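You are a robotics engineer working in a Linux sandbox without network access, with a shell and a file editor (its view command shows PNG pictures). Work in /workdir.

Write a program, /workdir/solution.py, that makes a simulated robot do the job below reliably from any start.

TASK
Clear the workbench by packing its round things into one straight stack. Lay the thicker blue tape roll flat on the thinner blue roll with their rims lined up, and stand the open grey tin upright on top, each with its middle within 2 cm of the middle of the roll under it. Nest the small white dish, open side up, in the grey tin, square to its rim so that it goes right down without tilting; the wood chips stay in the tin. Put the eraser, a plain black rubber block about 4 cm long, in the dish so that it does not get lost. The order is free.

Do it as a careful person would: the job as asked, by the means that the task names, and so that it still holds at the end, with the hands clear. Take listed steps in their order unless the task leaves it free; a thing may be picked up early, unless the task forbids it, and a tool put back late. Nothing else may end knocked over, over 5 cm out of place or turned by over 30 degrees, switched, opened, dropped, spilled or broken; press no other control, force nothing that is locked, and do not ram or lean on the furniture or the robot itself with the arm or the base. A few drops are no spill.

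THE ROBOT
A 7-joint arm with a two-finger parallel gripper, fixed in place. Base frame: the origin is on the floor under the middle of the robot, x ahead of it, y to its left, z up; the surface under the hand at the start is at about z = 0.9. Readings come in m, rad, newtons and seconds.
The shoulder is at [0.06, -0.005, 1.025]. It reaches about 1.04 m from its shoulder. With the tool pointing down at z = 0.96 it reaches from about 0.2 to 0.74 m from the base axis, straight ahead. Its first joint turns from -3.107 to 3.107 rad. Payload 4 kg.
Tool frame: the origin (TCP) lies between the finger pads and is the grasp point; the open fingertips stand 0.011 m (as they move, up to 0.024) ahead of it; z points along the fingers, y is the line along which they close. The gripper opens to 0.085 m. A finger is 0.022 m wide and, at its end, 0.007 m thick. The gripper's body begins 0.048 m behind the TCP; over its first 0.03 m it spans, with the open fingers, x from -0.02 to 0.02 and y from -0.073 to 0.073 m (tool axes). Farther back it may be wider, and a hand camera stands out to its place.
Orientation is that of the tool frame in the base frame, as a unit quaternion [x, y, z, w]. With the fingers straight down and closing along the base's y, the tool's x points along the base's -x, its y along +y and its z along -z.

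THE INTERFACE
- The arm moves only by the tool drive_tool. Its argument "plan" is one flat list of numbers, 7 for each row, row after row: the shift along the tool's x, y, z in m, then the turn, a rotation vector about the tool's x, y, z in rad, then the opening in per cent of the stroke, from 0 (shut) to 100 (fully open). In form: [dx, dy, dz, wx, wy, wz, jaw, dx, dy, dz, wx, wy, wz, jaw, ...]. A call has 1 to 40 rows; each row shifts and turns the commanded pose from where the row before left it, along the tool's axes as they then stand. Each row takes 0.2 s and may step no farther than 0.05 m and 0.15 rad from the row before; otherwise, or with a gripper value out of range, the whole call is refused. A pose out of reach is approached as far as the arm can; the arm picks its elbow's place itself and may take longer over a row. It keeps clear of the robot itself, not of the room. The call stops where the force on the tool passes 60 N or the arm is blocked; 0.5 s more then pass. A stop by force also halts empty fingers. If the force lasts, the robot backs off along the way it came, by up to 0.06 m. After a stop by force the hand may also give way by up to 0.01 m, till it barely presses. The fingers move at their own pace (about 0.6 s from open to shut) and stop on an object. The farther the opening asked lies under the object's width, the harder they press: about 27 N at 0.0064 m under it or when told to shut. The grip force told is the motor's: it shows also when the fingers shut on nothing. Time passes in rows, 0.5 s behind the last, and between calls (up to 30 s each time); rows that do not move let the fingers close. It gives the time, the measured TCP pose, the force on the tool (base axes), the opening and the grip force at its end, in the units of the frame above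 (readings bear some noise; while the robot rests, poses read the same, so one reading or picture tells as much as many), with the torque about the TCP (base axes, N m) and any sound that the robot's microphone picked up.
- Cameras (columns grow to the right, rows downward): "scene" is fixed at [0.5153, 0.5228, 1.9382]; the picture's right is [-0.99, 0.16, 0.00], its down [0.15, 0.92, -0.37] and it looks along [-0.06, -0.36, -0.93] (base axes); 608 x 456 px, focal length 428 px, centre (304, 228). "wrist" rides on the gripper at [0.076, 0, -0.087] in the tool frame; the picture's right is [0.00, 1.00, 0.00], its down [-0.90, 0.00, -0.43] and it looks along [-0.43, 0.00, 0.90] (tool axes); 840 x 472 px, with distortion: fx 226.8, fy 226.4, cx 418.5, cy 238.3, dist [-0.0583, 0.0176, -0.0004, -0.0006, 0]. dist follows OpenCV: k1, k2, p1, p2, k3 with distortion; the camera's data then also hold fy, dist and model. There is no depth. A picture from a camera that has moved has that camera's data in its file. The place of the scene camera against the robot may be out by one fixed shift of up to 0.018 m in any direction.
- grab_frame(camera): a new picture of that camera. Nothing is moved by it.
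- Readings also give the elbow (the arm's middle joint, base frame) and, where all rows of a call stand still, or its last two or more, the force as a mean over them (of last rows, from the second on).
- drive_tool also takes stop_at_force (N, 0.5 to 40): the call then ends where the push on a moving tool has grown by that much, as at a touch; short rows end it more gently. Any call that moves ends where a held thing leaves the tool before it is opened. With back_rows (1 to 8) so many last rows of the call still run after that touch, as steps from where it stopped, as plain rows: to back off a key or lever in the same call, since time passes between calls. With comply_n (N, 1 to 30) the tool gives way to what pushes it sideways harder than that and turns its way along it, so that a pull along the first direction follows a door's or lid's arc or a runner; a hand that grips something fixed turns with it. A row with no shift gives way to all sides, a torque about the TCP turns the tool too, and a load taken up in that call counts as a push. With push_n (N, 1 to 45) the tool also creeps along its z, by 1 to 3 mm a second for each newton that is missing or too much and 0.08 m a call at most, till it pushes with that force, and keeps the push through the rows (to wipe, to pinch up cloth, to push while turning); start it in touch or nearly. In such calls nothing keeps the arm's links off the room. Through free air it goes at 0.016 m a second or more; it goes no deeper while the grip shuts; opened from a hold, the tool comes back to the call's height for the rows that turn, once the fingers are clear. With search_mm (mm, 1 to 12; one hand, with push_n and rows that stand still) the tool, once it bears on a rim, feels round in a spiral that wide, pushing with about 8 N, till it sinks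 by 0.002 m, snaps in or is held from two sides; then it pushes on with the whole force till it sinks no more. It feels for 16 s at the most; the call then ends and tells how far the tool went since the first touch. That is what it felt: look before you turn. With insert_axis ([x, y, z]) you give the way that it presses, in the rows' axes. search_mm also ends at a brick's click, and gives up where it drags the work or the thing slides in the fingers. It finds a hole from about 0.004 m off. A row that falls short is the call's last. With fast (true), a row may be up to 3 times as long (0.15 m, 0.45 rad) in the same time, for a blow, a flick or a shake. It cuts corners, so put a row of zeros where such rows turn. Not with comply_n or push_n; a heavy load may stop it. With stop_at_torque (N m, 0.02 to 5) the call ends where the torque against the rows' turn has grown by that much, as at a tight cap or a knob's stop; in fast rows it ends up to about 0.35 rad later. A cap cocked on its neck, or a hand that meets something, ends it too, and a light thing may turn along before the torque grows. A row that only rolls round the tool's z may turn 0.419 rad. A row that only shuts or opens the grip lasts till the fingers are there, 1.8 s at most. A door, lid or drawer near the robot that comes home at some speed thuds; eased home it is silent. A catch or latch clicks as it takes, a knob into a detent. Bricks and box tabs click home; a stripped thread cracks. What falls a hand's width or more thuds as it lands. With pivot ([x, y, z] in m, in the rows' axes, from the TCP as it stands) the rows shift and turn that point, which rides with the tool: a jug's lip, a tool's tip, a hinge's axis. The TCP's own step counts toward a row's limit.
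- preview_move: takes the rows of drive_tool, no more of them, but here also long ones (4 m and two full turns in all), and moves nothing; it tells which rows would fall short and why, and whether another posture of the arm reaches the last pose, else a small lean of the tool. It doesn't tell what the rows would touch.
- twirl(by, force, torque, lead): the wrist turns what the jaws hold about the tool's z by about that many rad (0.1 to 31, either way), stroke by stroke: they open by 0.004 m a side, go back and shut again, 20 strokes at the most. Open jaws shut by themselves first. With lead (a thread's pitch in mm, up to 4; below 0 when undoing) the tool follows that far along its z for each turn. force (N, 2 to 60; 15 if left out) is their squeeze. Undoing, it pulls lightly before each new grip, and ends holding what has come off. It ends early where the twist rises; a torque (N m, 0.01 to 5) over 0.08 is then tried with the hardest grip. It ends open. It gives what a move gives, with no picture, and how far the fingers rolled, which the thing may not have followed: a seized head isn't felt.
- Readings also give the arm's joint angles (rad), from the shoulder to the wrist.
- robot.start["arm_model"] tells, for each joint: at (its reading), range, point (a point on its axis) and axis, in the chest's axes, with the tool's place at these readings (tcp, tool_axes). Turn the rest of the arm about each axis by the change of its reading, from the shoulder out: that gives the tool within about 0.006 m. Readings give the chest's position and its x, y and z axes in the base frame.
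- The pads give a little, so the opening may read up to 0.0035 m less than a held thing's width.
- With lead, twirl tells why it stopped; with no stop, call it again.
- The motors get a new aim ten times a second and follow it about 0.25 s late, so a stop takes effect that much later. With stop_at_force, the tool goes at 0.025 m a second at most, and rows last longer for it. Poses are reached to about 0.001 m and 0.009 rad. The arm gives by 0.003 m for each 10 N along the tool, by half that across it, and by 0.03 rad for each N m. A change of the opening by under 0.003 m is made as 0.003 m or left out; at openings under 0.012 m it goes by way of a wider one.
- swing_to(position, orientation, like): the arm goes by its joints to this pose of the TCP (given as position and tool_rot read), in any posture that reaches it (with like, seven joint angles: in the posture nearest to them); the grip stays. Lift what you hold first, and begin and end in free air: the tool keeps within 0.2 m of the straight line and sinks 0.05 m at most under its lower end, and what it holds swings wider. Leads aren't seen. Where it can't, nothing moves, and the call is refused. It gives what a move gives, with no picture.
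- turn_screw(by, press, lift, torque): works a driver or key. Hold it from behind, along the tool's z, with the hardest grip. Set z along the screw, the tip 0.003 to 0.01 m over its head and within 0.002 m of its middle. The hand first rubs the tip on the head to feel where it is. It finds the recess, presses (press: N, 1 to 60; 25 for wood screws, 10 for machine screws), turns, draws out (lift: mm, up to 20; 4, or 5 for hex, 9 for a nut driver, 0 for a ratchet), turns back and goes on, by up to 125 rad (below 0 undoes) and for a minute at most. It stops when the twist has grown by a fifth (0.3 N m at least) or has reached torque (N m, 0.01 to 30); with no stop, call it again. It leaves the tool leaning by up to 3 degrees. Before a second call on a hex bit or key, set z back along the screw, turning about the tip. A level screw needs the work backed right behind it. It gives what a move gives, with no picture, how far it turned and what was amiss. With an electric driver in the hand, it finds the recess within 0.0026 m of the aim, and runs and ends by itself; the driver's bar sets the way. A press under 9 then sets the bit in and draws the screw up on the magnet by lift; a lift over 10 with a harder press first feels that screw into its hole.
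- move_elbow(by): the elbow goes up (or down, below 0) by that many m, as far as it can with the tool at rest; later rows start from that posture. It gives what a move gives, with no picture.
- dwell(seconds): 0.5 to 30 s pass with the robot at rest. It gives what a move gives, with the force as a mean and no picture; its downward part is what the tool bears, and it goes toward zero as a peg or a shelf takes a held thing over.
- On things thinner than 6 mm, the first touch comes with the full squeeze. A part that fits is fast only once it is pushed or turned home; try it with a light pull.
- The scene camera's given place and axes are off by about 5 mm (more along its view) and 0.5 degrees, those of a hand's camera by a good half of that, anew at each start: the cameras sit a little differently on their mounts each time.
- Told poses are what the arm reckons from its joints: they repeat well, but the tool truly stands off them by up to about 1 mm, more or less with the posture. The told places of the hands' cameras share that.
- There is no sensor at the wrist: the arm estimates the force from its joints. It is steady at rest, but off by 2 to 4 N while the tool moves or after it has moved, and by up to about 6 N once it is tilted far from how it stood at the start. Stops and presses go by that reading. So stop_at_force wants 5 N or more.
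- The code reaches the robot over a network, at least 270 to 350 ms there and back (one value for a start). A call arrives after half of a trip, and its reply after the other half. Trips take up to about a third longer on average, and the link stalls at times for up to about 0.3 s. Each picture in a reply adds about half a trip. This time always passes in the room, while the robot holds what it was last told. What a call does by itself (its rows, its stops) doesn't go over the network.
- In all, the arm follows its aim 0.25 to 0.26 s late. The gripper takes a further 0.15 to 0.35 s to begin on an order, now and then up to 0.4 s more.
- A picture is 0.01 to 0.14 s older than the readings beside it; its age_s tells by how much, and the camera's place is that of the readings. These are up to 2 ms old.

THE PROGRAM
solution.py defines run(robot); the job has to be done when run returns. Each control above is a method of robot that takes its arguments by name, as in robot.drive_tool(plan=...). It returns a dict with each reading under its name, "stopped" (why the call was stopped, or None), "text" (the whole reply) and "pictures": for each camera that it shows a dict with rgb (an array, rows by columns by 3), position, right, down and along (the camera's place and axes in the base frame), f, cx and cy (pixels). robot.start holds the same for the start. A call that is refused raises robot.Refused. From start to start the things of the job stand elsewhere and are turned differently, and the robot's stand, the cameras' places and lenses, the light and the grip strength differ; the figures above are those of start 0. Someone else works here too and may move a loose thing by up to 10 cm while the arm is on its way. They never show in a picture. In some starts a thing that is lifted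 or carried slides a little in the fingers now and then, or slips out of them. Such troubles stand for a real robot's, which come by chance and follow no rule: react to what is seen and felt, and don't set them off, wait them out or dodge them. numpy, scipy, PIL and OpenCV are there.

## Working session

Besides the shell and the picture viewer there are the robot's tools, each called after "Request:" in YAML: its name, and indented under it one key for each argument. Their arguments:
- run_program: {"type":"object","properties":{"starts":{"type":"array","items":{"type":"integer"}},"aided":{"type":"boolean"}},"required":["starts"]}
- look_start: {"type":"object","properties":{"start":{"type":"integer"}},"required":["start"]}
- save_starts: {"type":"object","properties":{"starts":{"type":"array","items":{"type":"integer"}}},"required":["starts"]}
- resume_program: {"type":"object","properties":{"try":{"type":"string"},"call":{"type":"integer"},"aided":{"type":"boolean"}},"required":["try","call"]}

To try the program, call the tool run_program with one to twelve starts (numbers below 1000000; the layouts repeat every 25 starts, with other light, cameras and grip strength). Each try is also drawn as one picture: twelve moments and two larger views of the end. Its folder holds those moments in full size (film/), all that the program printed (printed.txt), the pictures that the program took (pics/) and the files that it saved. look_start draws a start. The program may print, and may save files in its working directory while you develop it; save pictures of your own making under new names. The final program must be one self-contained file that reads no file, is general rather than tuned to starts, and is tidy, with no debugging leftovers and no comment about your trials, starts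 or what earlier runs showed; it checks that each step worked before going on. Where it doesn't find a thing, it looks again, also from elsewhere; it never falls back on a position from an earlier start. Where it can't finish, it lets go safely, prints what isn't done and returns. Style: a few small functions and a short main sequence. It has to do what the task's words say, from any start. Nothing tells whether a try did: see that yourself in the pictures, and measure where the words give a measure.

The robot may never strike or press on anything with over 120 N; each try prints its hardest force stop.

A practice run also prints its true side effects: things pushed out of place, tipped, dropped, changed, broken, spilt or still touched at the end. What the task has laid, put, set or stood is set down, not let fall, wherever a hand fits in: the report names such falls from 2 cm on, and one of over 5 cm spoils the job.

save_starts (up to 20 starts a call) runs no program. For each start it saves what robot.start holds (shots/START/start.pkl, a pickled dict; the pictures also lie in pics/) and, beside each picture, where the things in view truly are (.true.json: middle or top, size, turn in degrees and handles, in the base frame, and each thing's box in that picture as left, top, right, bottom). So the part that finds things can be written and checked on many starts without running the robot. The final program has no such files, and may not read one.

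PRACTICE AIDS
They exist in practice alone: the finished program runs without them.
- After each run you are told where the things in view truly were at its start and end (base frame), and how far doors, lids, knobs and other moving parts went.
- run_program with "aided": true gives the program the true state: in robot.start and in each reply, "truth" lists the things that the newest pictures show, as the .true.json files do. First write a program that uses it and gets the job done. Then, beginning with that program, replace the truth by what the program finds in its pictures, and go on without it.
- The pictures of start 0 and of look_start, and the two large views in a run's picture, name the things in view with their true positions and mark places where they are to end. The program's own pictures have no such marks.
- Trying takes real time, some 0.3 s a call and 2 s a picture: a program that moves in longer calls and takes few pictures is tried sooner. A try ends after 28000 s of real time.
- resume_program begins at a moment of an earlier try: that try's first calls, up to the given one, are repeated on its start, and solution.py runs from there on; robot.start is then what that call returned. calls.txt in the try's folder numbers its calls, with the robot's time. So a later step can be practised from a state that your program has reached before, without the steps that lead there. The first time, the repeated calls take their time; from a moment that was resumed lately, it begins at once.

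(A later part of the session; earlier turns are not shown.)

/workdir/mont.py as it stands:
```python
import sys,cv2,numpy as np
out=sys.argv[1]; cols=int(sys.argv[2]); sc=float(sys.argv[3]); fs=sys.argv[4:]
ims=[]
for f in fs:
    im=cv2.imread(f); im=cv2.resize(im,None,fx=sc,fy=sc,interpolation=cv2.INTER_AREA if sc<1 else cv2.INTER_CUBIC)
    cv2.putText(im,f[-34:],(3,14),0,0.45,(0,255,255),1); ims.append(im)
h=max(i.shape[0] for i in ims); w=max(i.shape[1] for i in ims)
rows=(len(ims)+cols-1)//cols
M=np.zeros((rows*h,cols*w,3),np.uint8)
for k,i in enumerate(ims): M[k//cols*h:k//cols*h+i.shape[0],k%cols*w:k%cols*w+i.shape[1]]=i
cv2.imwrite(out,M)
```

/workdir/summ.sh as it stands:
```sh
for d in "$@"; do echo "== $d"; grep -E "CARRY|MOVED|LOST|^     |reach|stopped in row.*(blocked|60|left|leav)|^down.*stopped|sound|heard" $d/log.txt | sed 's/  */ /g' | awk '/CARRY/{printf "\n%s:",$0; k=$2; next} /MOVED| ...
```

Request:
run_program:
  starts: [24,12,18,11,3,7]
  aided: true

```text
start 24: the program ran to its end; ended at 87 s after 52 calls; force stops 0; side effects: none; picture: runs/010_start24/film.png
truly, at the start (base frame, m): blue masking tape roll middle [0.516, 0.405, 0.971], turned -45.0 degrees; masking tape middle [0.831, 0.273, 0.912], turned -123.0 degrees; scrap tin middle [0.729, -0.135, 0.93], turned -43.0 degrees; white oil dish middle [0.589, 0.073, 0.918], turned 68.0 degrees; black eraser middle [0.338, 0.627, 0.914], turned -39.0 degrees; fret spacing card middle [0.46, 0.246, 0.902], turned -107.0 degrees; mahogany offcut middle [0.263, 0.317, 0.933], turned -90.0 degrees; blue pencil middle [0.416, 0.356, 0.906], turned -117.0 degrees; blue bar clamp middle [0.495, -0.014, 0.734], turned -45.0 degrees
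truly, at the end (base frame, m): blue masking tape roll middle [0.516, 0.405, 0.971], turned -45.0 degrees; masking tape middle [0.831, 0.273, 0.912], turned -123.0 degrees; scrap tin middle [0.729, -0.135, 0.93], turned -43.0 degrees; white oil dish middle [0.586, 0.08, 0.918], turned 66.0 degrees; black eraser middle [0.585, 0.082, 0.91], turned 4.0 degrees; fret spacing card middle [0.46, 0.246, 0.902], turned -107.0 degrees; wood chip middle [0.741, -0.122, 0.908], turned -35.0 degrees; wood chip middle [0.729, -0.135, 0.908], turned -39.0 degrees; wood chip middle [0.717, -0.148, 0.908], turned -43.0 degrees; outer handscrew handle middle [0.588, 0.369, 0.926], turned to -0.0 degrees (shut 0.0, open 360.0); blue pencil middle [0.416, 0.356, 0.906], turned -117.0 degrees; handscrew jaw middle [0.525, 0.421, 0.925], turned to -0.0 degrees (shut -12.0, open 38.0); wooden handscrew clamp middle [0.473, 0.422, 0.925], turned -108.0 degrees; inner handscrew handle middle [0.416, 0.425, 0.927], turned to 0.0 degrees (shut 0.0, open 360.0); mahogany offcut middle [0.263, 0.317, 0.933], turned -90.0 degrees
truly, parts that move: outer handscrew handle turns from 0 (shut) to 360 (open) degrees: -0 at the start, -0 to -0 on the way, -0 at the end; handscrew jaw turns from -12 (shut) to 38 (open) degrees: -0 at the start, -0 to -0 on the way, -0 at the end; inner handscrew handle turns from 0 (shut) to 360 (open) degrees: -0 at the start, -0 to -0 on the way, 0 at the end; blue bar clamp handle turns from 0 (shut) to 360 (open) degrees: -0 at the start, -0 to -0 on the way, -0 at the end; blue bar clamp jaw slides from 0 (shut) to 420 (open) mm: 0 at the start, 0 to 0 on the way, 0 at the end

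start 12: the program ran to its end; ended at 96 s after 54 calls; force stops 0; side effects: none; picture: runs/010_start12/film.png
truly, at the start (base frame, m): blue masking tape roll middle [0.48, 0.441, 0.971], turned -45.0 degrees; masking tape middle [0.822, 0.263, 0.912], turned -4.0 degrees; scrap tin middle [0.736, -0.029, 0.93], turned -153.0 degrees; white oil dish middle [0.704, 0.169, 0.918], turned -84.0 degrees; black eraser middle [0.303, 0.663, 0.914], turned -39.0 degrees; fret spacing card middle [0.425, 0.281, 0.902], turned -107.0 degrees; wood chip middle [0.728, -0.013, 0.908], turned -153.0 degrees
truly, at the end (base frame, m): blue masking tape roll middle [0.48, 0.441, 0.971], turned -45.0 degrees; masking tape middle [0.822, 0.263, 0.912], turned -4.0 degrees; scrap tin middle [0.736, -0.029, 0.93], turned -153.0 degrees; white oil dish middle [0.699, 0.177, 0.918], turned -94.0 degrees; black eraser middle [0.699, 0.18, 0.91], turned 9.0 degrees; wood chip middle [0.728, -0.013, 0.908], turned -153.0 degrees; wood chip middle [0.736, -0.029, 0.908], turned -149.0 degrees; wood chip middle [0.744, -0.045, 0.908], turned -145.0 degrees; outer handscrew handle middle [0.553, 0.404, 0.926], turned to -0.0 degrees (shut 0.0, open 360.0); fret spacing card middle [0.425, 0.281, 0.902], turned -107.0 degrees; handscrew jaw middle [0.49, 0.456, 0.925], turned to -0.0 degrees (shut -12.0, open 38.0); wooden handscrew clamp middle [0.438, 0.458, 0.925], turned -108.0 degrees; blue pencil middle [0.381, 0.391, 0.906], turned -117.0 degrees
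truly, parts that move: outer handscrew handle turns from 0 (shut) to 360 (open) degrees: -0 at the start, -0 to -0 on the way, -0 at the end; handscrew jaw turns from -12 (shut) to 38 (open) degrees: -0 at the start, -0 to -0 on the way, -0 at the end; inner handscrew handle turns from 0 (shut) to 360 (open) degrees: -0 at the start, -0 to -0 on the way, 0 at the end

start 18: the program ran to its end; ended at 151 s after 97 calls; force stops 0; side effects: blue tape was dropped, not set down; blue tape doesn't lie flat; blue masking tape roll was let fall 6 cm into its place; picture: runs/010_start18/film.png
truly, at the start (base frame, m): blue masking tape roll middle [0.601, 0.222, 0.971], turned -90.0 degrees; masking tape middle [0.729, -0.201, 0.912], turned -83.0 degrees; scrap tin middle [0.586, -0.229, 0.93], turned 159.0 degrees; white oil dish middle [0.374, -0.031, 0.918], turned 109.0 degrees; black eraser middle [0.633, 0.504, 0.914], turned -84.0 degrees; fret spacing card middle [0.449, 0.148, 0.902], turned -152.0 degrees; wood chip middle [0.586, -0.229, 0.908], turned 163.0 degrees; outer handscrew handle middle [0.627, 0.144, 0.926], turned to -0.0 degrees (shut 0.0, open 360.0); wood chip middle [0.579, -0.246, 0.908], turned 167.0 degrees; blue pencil middle [0.496, 0.257, 0.906], turned -162.0 degrees; wooden handscrew clamp middle [0.583, 0.264, 0.925], turned -153.0 degrees; handscrew jaw middle [0.619, 0.226, 0.925], turned to -0.0 degrees (shut -12.0, open 38.0); mahogany offcut middle [0.36, 0.338, 0.933], turned -135.0 degrees; inner handscrew handle middle [0.545, 0.307, 0.927], turned to -0.0 degrees (shut 0.0, open 360.0); blue bar clamp middle [0.29, -0.06, 0.734], turned -90.0 degrees
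truly, at the end (base frame, m): blue masking tape roll middle [0.644, -0.174, 0.938], turned -123.0 degrees; masking tape middle [0.729, -0.201, 0.912], turned -83.0 degrees; scrap tin middle [0.581, -0.249, 0.93], turned 155.0 degrees; white oil dish middle [0.576, -0.247, 0.962], turned 77.0 degrees; black eraser middle [0.573, -0.245, 0.954], turned 136.0 degrees; outer handscrew handle middle [0.627, 0.144, 0.926], turned to -0.0 degrees (shut 0.0, open 360.0); fret spacing card middle [0.449, 0.148, 0.902], turned -152.0 degrees
truly, parts that move: outer handscrew handle turns from 0 (shut) to 360 (open) degrees: -0 at the start, -0 to -0 on the way, -0 at the end; handscrew jaw turns from -12 (shut) to 38 (open) degrees: -0 at the start, -0 to -0 on the way, -0 at the end; inner handscrew handle turns from 0 (shut) to 360 (open) degrees: -0 at the start, -0 to -0 on the way, -0 at the end

start 11: the program ran to its end; ended at 167 s after 108 calls; force stops 0; side effects: none; picture: runs/010_start11/film.png
truly, at the start (base frame, m): blue masking tape roll middle [0.511, -0.339, 0.971], turned -135.0 degrees; masking tape middle [0.255, -0.714, 0.912], turned 27.0 degrees; scrap tin middle [0.05, -0.583, 0.93], turned 15.0 degrees; white oil dish middle [0.218, -0.423, 0.918], turned -86.0 degrees; black eraser middle [0.733, -0.162, 0.914], turned -129.0 degrees; fret spacing card middle [0.352, -0.283, 0.902], turned 163.0 degrees; blue pencil middle [0.462, -0.24, 0.906], turned 153.0 degrees; mahogany offcut middle [0.423, -0.087, 0.933], turned -180.0 degrees; outer handscrew handle middle [0.475, -0.412, 0.926], turned to -0.0 degrees (shut 0.0, open 360.0); wooden handscrew clamp middle [0.528, -0.296, 0.925], turned 162.0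 degrees; inner handscrew handle middle [0.531, -0.239, 0.927], turned to -0.0 degrees (shut 0.0, open 360.0); handscrew jaw middle [0.527, -0.349, 0.925], turned to -0.0 degrees (shut -12.0, open 38.0); spiral notepad middle [0.57, -0.195, 0.905], turned 159.0 degrees; wood chip middle [0.046, -0.566, 0.908], turned 23.0 degrees
truly, at the end (base frame, m): blue masking tape roll middle [0.254, -0.714, 0.949], turned -171.0 degrees; masking tape middle [0.255, -0.714, 0.912], turned 27.0 degrees; scrap tin middle [0.253, -0.714, 1.002], turned 31.0 degrees; white oil dish middle [0.252, -0.714, 1.017], turned -93.0 degrees; black eraser middle [0.252, -0.714, 1.008], turned -77.0 degrees; outer handscrew handle middle [0.475, -0.412, 0.926], turned to -0.0 degrees (shut 0.0, open 360.0); fret spacing card middle [0.352, -0.283, 0.902], turned 163.0 degrees; handscrew jaw middle [0.527, -0.349, 0.925], turned to -0.0 degrees (shut -12.0, open 38.0); wooden handscrew clamp middle [0.528, -0.296, 0.925], turned 162.0 degrees
truly, parts that move: outer handscrew handle turns from 0 (shut) to 360 (open) degrees: -0 at the start, -0 to -0 on the way, -0 at the end; inner handscrew handle turns from 0 (shut) to 360 (open) degrees: -0 at the start, -0 to -0 on the way, 0 at the end; handscrew jaw turns from -12 (shut) to 38 (open) degrees: -0 at the start, -0 to -0 on the way, -0 at the end

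start 3: the program ran to its end; ended at 164 s after 105 calls; force stops 0; side effects: none; picture: runs/010_start3/film.png
truly, at the start (base frame, m): blue masking tape roll middle [0.445, 0.405, 0.971], turned -45.0 degrees; masking tape middle [0.585, 0.184, 0.912], turned 29.0 degrees; scrap tin middle [0.732, -0.032, 0.93], turned 10.0 degrees; white oil dish middle [0.496, -0.001, 0.918], turned 3.0 degrees; black eraser middle [0.268, 0.627, 0.914], turned -39.0 degrees; mahogany offcut middle [0.193, 0.317, 0.933], turned -90.0 degrees; blue pencil middle [0.346, 0.356, 0.906], turned -117.0 degrees; fret spacing card middle [0.389, 0.246, 0.902], turned -107.0 degrees; inner handscrew handle middle [0.345, 0.425, 0.927], turned to -0.0 degrees (shut 0.0, open 360.0); wooden handscrew clamp middle [0.402, 0.422, 0.925], turned -108.0 degrees; spiral notepad middle [0.301, 0.464, 0.905], turned -111.0 degrees; handscrew jaw middle [0.455, 0.421, 0.925], turned to -0.0 degrees (shut -12.0, open 38.0); loose ebony fretboard middle [0.233, 0.518, 0.912], turned -132.0 degrees; outer handscrew handle middle [0.518, 0.369, 0.926], turned to -0.0 degrees (shut 0.0, open 360.0); green bench mat middle [0.212, 0.519, 0.901], turned -45.0 degrees; small glue bottle middle [0.211, 0.555, 0.911], turned -133.0 degrees
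truly, at the end (base frame, m): blue masking tape roll middle [0.585, 0.184, 0.949], turned -71.0 degrees; masking tape middle [0.585, 0.184, 0.912], turned 29.0 degrees; scrap tin middle [0.584, 0.184, 1.003], turned 32.0 degrees; white oil dish middle [0.585, 0.183, 1.018], turned 22.0 degrees; black eraser middle [0.585, 0.182, 1.01], turned 19.0 degrees; fret spacing card middle [0.389, 0.246, 0.902], turned -107.0 degrees; outer handscrew handle middle [0.518, 0.369, 0.926], turned to -0.0 degrees (shut 0.0, open 360.0); blue pencil middle [0.346, 0.356, 0.906], turned -117.0 degrees; handscrew jaw middle [0.455, 0.421, 0.925], turned to -0.0 degrees (shut -12.0, open 38.0); wooden handscrew clamp middle [0.402, 0.422, 0.925], turned -108.0 degrees; inner handscrew handle middle [0.345, 0.425, 0.927], turned to -0.0 degrees (shut 0.0, open 360.0); mahogany offcut middle [0.193, 0.317, 0.933], turned -90.0 degrees; spiral notepad middle [0.301, 0.464, 0.905], turned -111.0 degrees
truly, parts that move: inner handscrew handle turns from 0 (shut) to 360 (open) degrees: -0 at the start, -0 to -0 on the way, -0 at the end; handscrew jaw turns from -12 (shut) to 38 (open) degrees: -0 at the start, -0 to -0 on the way, -0 at the end; outer handscrew handle turns from 0 (shut) to 360 (open) degrees: -0 at the start, -0 to -0 on the way, -0 at the end

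start 7: the program ran to its end; ended at 160 s after 106 calls; force stops 0; side effects: none; picture: runs/010_start7/film.png
truly, at the start (base frame, m): blue masking tape roll middle [0.48, 0.37, 0.971], turned -45.0 degrees; masking tape middle [0.691, 0.308, 0.912], turned -52.0 degrees; scrap tin middle [0.794, 0.082, 0.93], turned -115.0 degrees; white oil dish middle [0.585, -0.007, 0.918], turned -112.0 degrees; black eraser middle [0.303, 0.592, 0.914], turned -39.0 degrees; mahogany offcut middle [0.228, 0.282, 0.933], turned -90.0 degrees; guitar neck middle [0.04, 0.516, 0.976], turned 63.0 degrees; loose ebony fretboard middle [0.268, 0.483, 0.912], turned -132.0 degrees; green bench mat middle [0.247, 0.483, 0.901], turned -45.0 degrees; spiral notepad middle [0.336, 0.429, 0.905], turned -111.0 degrees; small glue bottle middle [0.246, 0.52, 0.911], turned -133.0 degrees; inner handscrew handle middle [0.38, 0.39, 0.927], turned to -0.0 degrees (shut 0.0, open 360.0); blue pencil middle [0.381, 0.32, 0.906], turned -117.0 degrees; wooden handscrew clamp middle [0.438, 0.387, 0.925], turned -108.0 degrees; try square middle [0.338, 0.562, 0.911], turned -28.0 degrees; fret spacing card middle [0.425, 0.211, 0.902], turned -107.0 degrees
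truly, at the end (base frame, m): blue masking tape roll middle [0.691, 0.309, 0.949], turned -61.0 degrees; masking tape middle [0.691, 0.308, 0.912], turned -52.0 degrees; scrap tin middle [0.691, 0.308, 1.003], turned -96.0 degrees; white oil dish middle [0.691, 0.308, 1.015], turned -96.0 degrees; black eraser middle [0.692, 0.308, 1.007], turned 16.0 degrees; outer handscrew handle middle [0.553, 0.333, 0.926], turned to -0.0 degrees (shut 0.0, open 360.0); handscrew jaw middle [0.49, 0.386, 0.925], turned to -0.0 degrees (shut -12.0, open 38.0); fret spacing card middle [0.425, 0.211, 0.902], turned -107.0 degrees; wooden handscrew clamp middle [0.438, 0.387, 0.925], turned -108.0 degrees; blue pencil middle [0.381, 0.32, 0.906], turned -117.0 degrees; inner handscrew handle middle [0.38, 0.39, 0.927], turned to 0.0 degrees (shut 0.0, open 360.0); spiral notepad middle [0.336, 0.429, 0.905], turned -111.0 degrees; steel hook rule middle [0.41, 0.545, 0.907], turned -154.0 degrees; mahogany offcut middle [0.228, 0.282, 0.933], turned -90.0 degrees; loose ebony fretboard middle [0.268, 0.483, 0.912], turned -132.0 degrees; green bench mat middle [0.247, 0.483, 0.901], turned -45.0 degrees
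truly, parts that move: inner handscrew handle turns from 0 (shut) to 360 (open) degrees: -0 at the start, -0 to -0 on the way, 0 at the end; outer handscrew handle turns from 0 (shut) to 360 (open) degrees: -0 at the start, -0 to -0 on the way, -0 at the end; handscrew jaw turns from -12 (shut) to 38 (open) degrees: -0 at the start, -0 to -0 on the way, -0 at the end
```

```bash
cd /workdir; bash summ.sh runs/010*
```

```text
== runs/010_start11

  !!  t 45.2 at [ 0.7594 -0.121 1.0689] err [-29.7 -16.1 -1.1] [ 0.114 0.071 -0.664] F [0.8, 0.2, 1.4] w 0.0364 g 0.1 j [ 3. -1.1 2.2 0. 1.1 1.8 -1.4] [('out of reach, approached as far as the arm can', 'row 11 (row 11: joint 4 at its end (1 is at the shoulder); sh

  !!  t 47.2 at [ 0.7746 -0.1104 1.0049] err [-14.5 -5.5 31.7] [ 0.062 0.02 -0.235] F [0.3, -0.3, 1.7] w 0.0364 g 0.1 j [ 3. -1.2 2.2 0. 1. 1.8 -1.9] [('out of reach, approached as far as the arm can', 'row 4 (row 4: joint 4 at its end (1 is at the shoulder); short

 CARRY eraser tool tilt 0: 0/-129.0 6/-69.0 6/-69.0 6/-69.0 0/-70.0
 CARRY dish tool tilt 0: 0/-86.0 0/-107.0 0/-107.0 0/-107.0 1/-109.0
 CARRY thick tool tilt 14: 1/-134.0 1/-172.0 1/-172.0 1/-172.0 0/-171.0
 CARRY tin tool tilt 18: 0/15.0 0/31.0 0/31.0 0/31.0 2/31.0 2/31.0
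 eraser [0.252, -0.714, 1.008] tilt 2 yaw -77.0; tin [0.253, -0.714, 1.002] tilt 2 yaw 31.0; dish [0.252, -0.714, 1.017] tilt 2 yaw -93.0; thin [0.255, -0.714, 0.912] tilt 0 yaw 27.0; thick [0.254, -0.714, 0.949] tilt 0 yaw -171.0;
== runs/010_start12

  !!  t 50.0 at [0.2612 0.694 1.069 ] err [ 12.6 -29.5 -1. ] [ 0.087 0.063 -0.601] F [-0.4, -1.1, -0.9] w 0.036 g 0.0 j [-1.8 -1.1 -1.6 0. -1.4 1.8 -1.3] [('out of reach, approached as far as the arm can', 'row 10 (row 10: joint 4 at its end (1 is at the shoulder);

  !!  t 52.7 at [0.2535 0.7092 1.0111] err [ 4.9 -14.3 37.9] [ 0.042 0.022 -0.243] F [-1.7, -0.1, -2.4] w 0.036 g 0.0 j [-1.8 -1.1 -1.9 0. -1.2 1.8 -1.7] [('out of reach, approached as far as the arm can', 'row 4 (row 4: joint 4 at its end (1 is at the shoulder); s

 CARRY eraser tool tilt 3: 0/-39.0 11/15.0 8/14.0 8/14.0 0/16.0
 CARRY dish tool tilt 6:
  !! lift t 92.7 at [0.7028 0.1687 1.0152] err [-0.8 -0.2 -0.2] [ 0.007 -0.002 0.006] F [-0.9, 0.9, -1.9] w 0.0605 g 0.1 j [-2.7 -1. -2. 0.6 -0.9 1.7 0.3] stopped in row 4: the held thing left the tool; the commanded pose is []
 0/-94.0
  !! LOST dish

  !!  t 95.0 at [0.7028 0.1677 1.0895] err [ 0. -1. -25.7] [ 0.007 -0. 0.008] F [-1.8, -0.4, -2.0] w 0.0605 g 0.1 j [-2.9 -1. -2.1 0. -1. 2. 0. ] [('out of reach, approached as far as the arm can', 'row 3 (row 3: joint 4 at its end (1 is at the shoulder); short by 

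 eraser [0.703, 0.17, 0.91] tilt 0 yaw 16.0; dish [0.699, 0.177, 0.918] tilt 0 yaw -94.0;
== runs/010_start18

 CARRY eraser tool tilt 0: 7/-84.0 12/175.0 12/175.0 12/175.0 0/176.0
 CARRY dish tool tilt 0: 0/109.0 0/91.0
  !! over t 90.2 at [ 0.5721 -0.2217 1.0161] err [-14.7 7.3 0.6] [-0.006 0.001 -0.002] F [-3.2, -1.5, 0.6] w 0.0733 g 34.8 j [-3.1 -1. -1.6 1.1 -1.1 1.8 0.6] [('out of reach, approached as far as the arm can', 'row 6 (row 6: joint 1 at its end (1 is at the shoulder
 1/87.0 5/86.0
  !!  t 96.9 at [ 0.5773 -0.2218 1.0119] err [ 0.6 1.3 -48.9] [-0.007 0.004 -0.01 ] F [-0.9, -0.2, 0.1] w 0.0852 g 0.1 j [-3.1 -1. -1.6 1. -1. 1.8 0.6] [('out of reach, approached as far as the arm can', 'row 2 (row 2: joint 1 at its end (1 is at the shoulder); sho
 35/81.0
 CARRY thick tool tilt 7: 0/-91.0
  !!  MOVED tin [0.585, -0.228, 0.93] [ 0.58 -0.244 0.93 ] tilt 0 dist tcp 0.108

  !!  MOVED dish [0.581, -0.226, 0.962] [ 0.575 -0.242 0.962] tilt 35 dist tcp 0.079

  !!  MOVED eraser [0.577, -0.225, 0.954] [ 0.572 -0.24 0.954] tilt 35 dist tcp 0.088
 0/-130.0
  !! over t 128.0 at [ 0.6301 -0.2155 1.0325] err [-84.6 25.9 3.3] [-0.007 0.009 -0.009] F [-0.9, 1.6, -2.6] w 0.0156 g 35.2 j [-3.1 -1. -1.6 1. -1.2 1.8 0.6] [('out of reach, approached as far as the arm can', 'row 2 (row 2: joint 1 at its end (1 is at the shoulde

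  !!  t 129.1 at [ 0.6323 -0.2154 1.032 ] err [-82.4 26. 39.5] [-0.009 0.007 -0.017] F [-0.7, 1.5, -1.7] w 0.0156 g 34.7 j [-3.1 -1. -1.6 0.9 -1.2 1.8 0.6] [('out of reach, approached as far as the arm can', 'row 1 (row 1: joint 1 at its end (1 is at the shoulder);
 0/-129.0
  !! set t 131.5 at [ 0.635 -0.2148 1.0306] err [-79.3 28.6 61.1] [-0.011 0.015 -0.019] F [-0.5, 0.3, -0.1] w 0.0156 g 34.3 j [-3.1 -1. -1.6 0.9 -1.2 1.8 0.6] [('out of reach, approached as far as the arm can', 'row 2 (row 2: joint 1 at its end (1 is at the shoulde
 1/-129.0
  !!  MOVED tin [0.58, -0.244, 0.93] [ 0.572 -0.25 0.93 ] tilt 0 dist tcp 0.119

  !!  MOVED dish [0.575, -0.242, 0.962] [ 0.568 -0.248 0.962] tilt 35 dist tcp 0.095

  !!  MOVED eraser [0.572, -0.24, 0.954] [ 0.565 -0.244 0.954] tilt 35 dist tcp 0.103

  !!  t 134.2 at [ 0.6357 -0.2137 1.0355] err [ 0.7 1.1 -55.1] [ 0.001 -0. -0.008] F [-0.1, 0.5, 1.7] w 0.0449 g 0.0 j [-3.1 -1. -1.6 0.9 -1.2 1.8 0.6] [('out of reach, approached as far as the arm can', 'row 1 (row 1: joint 1 at its end (1 is at the shoulder); sho
 17/-123.0
  !!  t 142.8 at [ 0.5486 -0.2388 1.0009] err [-23.4 11.2 -0.1] [-0.007 -0.004 -0.006] F [-0.6, 0.4, 2.0] w 0.0848 g 0.1 j [-3.1 -1. -1.6 1.1 -1. 1.8 0.7] [('out of reach, approached as far as the arm can', 'row 2 (row 2: joint 1 at its end (1 is at the shoulder); 

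  !! down t 145.0 at [ 0.5569 -0.2394 0.9892] err [-15.1 10.6 41.2] [-0.006 -0.001 -0.017] F [-0.1, 0.0, 1.9] w 0.0848 g 0.0 j [-3.1 -1. -1.5 1.1 -1.1 1.8 0.7] [('out of reach, approached as far as the arm can', 'row 4 (row 4: joint 1 at its end (1 is at the should

 CARRY tin tool tilt 0:
  !! lift t 148.4 at [ 0.5582 -0.2379 0.9989] err [ 1.3 1.5 -69.3] [-0.002 0.002 -0.01 ] F [-0.6, 1.6, 0.1] w 0.0604 g 0.1 j [-3.1 -1. -1.6 1.1 -1.1 1.8 0.7] [('out of reach, approached as far as the arm can', 'row 1 (row 1: joint 1 at its end (1 is at the shoulder
 0/155.0
  !! LOST tin

  !!  t 150.0 at [ 0.5581 -0.2365 1.0104] err [ -0.1 1.4 -88.5] [ 0. 0.002 -0.01 ] F [-0.7, 2.1, -1.2] w 0.0604 g 0.1 j [-3.1 -1. -1.6 1.1 -1. 1.8 0.7] [('out of reach, approached as far as the arm can', 'row 1 (row 1: joint 1 at its end (1 is at the shoulder); sho

 eraser [0.373, -0.032, 0.91] tilt 0 yaw 176.0; tin [0.58, -0.25, 0.93] tilt 0 yaw 155.0; dish [0.581, -0.226, 0.962] tilt 35 yaw 81.0; thin [0.729, -0.201, 0.912] tilt 0 yaw -83.0; thick [0.644, -0.174, 0.938] tilt 17 yaw -123.0;
== runs/010_start24

 CARRY eraser tool tilt 0: 1/-39.0 6/8.0 5/8.0 5/8.0 0/8.0
 CARRY dish tool tilt 7:
  !! lift t 84.5 at [0.5873 0.0735 1.0155] err [-1.2 -0.4 0.1] [ 0.002 -0.002 -0.001] F [0.4, -0.2, -0.8] w 0.0598 g 0.0 j [ 0.1 0.5 -0. 1.3 0. 1.2 0. ] stopped in row 4: the held thing left the tool; the commanded pose is []
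 0/66.0
  !! LOST dish

 eraser [0.589, 0.074, 0.91] tilt 0 yaw 8.0; dish [0.586, 0.08, 0.918] tilt 0 yaw 66.0;
== runs/010_start3

 CARRY eraser tool tilt 0: 1/-38.0 2/0.0 2/0.0 2/0.0 0/0.0
 CARRY dish tool tilt 6: 0/3.0 0/0.0 0/0.0 0/0.0 1/0.0
 CARRY thick tool tilt 0: 0/-44.0 0/-71.0 0/-71.0 0/-71.0 0/-71.0
 CARRY tin tool tilt 7: 0/10.0 0/32.0 0/32.0 0/32.0 0/32.0 0/32.0
 eraser [0.585, 0.182, 1.01] tilt 1 yaw 19.0; tin [0.584, 0.184, 1.003] tilt 0 yaw 32.0; dish [0.585, 0.183, 1.018] tilt 1 yaw 22.0; thin [0.585, 0.184, 0.912] tilt 0 yaw 29.0; thick [0.585, 0.184, 0.949] tilt 0 yaw -71.0;
== runs/010_start7

 CARRY eraser tool tilt 0: 0/-39.0 0/-1.0 0/-1.0 0/-1.0 0/-1.0
 CARRY dish tool tilt 17: 0/-112.0 0/-105.0 0/-105.0 0/-105.0 1/-116.0
 CARRY thick tool tilt 8: 0/-46.0 0/-61.0 0/-61.0 0/-61.0 0/-61.0
 CARRY tin tool tilt 18: 0/-116.0 0/-96.0 0/-96.0 0/-96.0 0/-96.0 0/-96.0
 eraser [0.692, 0.308, 1.007] tilt 1 yaw 16.0; tin [0.691, 0.308, 1.003] tilt 0 yaw -96.0; dish [0.691, 0.308, 1.015] tilt 1 yaw -96.0; thin [0.691, 0.308, 0.912] tilt 0 yaw -52.0; thick [0.691, 0.309, 0.949] tilt 0 yaw -61.0;
```

```bash
cd /workdir; for s in 24 12; do tail -12 runs/010_start$s/log.txt | cut -c1-330 | sed 's/  */ /g' | head -9; tail -8 runs/010_start$s/calls.txt; ls runs/010_start$s/film | tail -4; done; python3 mont.py v/a.png 2 0.8 $(ls runs/010_start24/pics/*wrist.png | tail -5 | head -4)
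```

```text
 eraser [0.589, 0.074, 0.91] tilt 0 yaw 8.0
 dish [0.589, 0.074, 0.918] tilt 0 yaw 68.0
 t 75.2 at [0.5243 0.065 0.9781] err [-0.3 0. 0.6] [ 0.002 -0.004 -0.003] F [0.0, -1.9, 0.3] w 0.0851 g 0.0 j [ 0.1 0.4 -0. 1.6 0. 1. 0. ] []
 t 77.7 at [0.5878 0.0732 0.9787] err [-0.7 -0.7 1.2] [ 0.002 -0.002 -0.003] F [-1.7, -2.8, 0.5] w 0.0851 g 0.0 j [ 0.1 0.5 -0. 1.4 0. 1.1 0. ] []
down t 80.6 at [0.5881 0.0734 0.9403] err [-0.4 -0.5 0.4] [ 0.002 -0.004 -0.003] F [0.8, -1.3, 1.6] w 0.0851 g 0.0 j [ 0.1 0.5 -0. 1.5 0. 1. 0. ] []
shut t 83.0 at [0.5879 0.0734 0.941 ] err [-0.6 -0.5 1.1] [ 0.002 0. -0.003] F [0.7, -1.4, 4.1] w 0.0735 g 42.0 j [ 0.1 0.5 -0. 1.5 0. 1. 0. ] []
 dish [0.589, 0.073, 0.918] tilt 0 yaw 68.0
 CARRY dish tool tilt 7
lift t 84.5 at [0.5873 0.0735 1.0155] err [-1.2 -0.4 0.1] [ 0.002 -0.002 -0.001] F [0.4, -0.2, -0.8] w 0.0598 g 0.0 j [ 0.1 0.5 -0. 1.3 0. 1.2 0. ] stopped in row 4: the held thing left the tool; the commanded pose is []
45 78.0 s grab_frame
46 80.6 s drive_tool
47 83.0 s drive_tool
48 84.5 s drive_tool
49 84.8 s grab_frame
50 86.4 s drive_tool
51 86.7 s grab_frame
52 87.2 s grab_frame
08_72s.png
09_78s.png
10_87s.png
11_87s.png
 eraser [0.703, 0.17, 0.91] tilt 0 yaw 16.0
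 dish [0.704, 0.169, 0.918] tilt 0 yaw -84.0
 t 84.6 at [0.6385 0.1523 0.9777] err [-0.8 0.3 0.2] [ 0.005 -0.002 0.008] F [-1.0, -1.3, -2.8] w 0.0852 g 0.0 j [-2.4 -0.9 -2. 1.1 -0.9 1.5 0.5] []
 t 86.5 at [0.7034 0.168 0.9772] err [-0.2 -0.9 -0.3] [ 0.005 -0.004 0.008] F [-2.1, -0.1, -3.5] w 0.0852 g 0.1 j [-2.6 -1. -2. 0.7 -0.9 1.6 0.4] []
down t 89.5 at [0.7024 0.1682 0.9395] err [-1.2 -0.7 -0.4] [ 0.007 -0.002 0.006] F [-1.5, -0.8, -1.3] w 0.0852 g 0.0 j [-2.6 -1. -2. 0.8 -0.9 1.6 0.4] []
shut t 90.9 at [0.7026 0.1683 0.9403] err [-1. -0.6 0.4] [ 0.007 -0.002 0.006] F [-0.2, -0.8, -1.3] w 0.0727 g 23.3 j [-2.6 -1. -2. 0.8 -0.9 1.6 0.4] []
 dish [0.704, 0.169, 0.918] tilt 0 yaw -84.0
 CARRY dish tool tilt 6
lift t 92.7 at [0.7028 0.1687 1.0152] err [-0.8 -0.2 -0.2] [ 0.007 -0.002 0.006] F [-0.9, 0.9, -1.9] w 0.0605 g 0.1 j [-2.7 -1. -2. 0.6 -0.9 1.7 0.3] stopped in row 4: the held thing left the tool; the commanded pose is []
47 86.8 s grab_frame
48 89.5 s drive_tool
49 90.9 s drive_tool
50 92.7 s drive_tool
51 93.0 s grab_frame
52 95.0 s drive_tool
53 95.3 s grab_frame
54 95.9 s grab_frame
08_75s.png
09_86s.png
10_93s.png
11_96s.png
```

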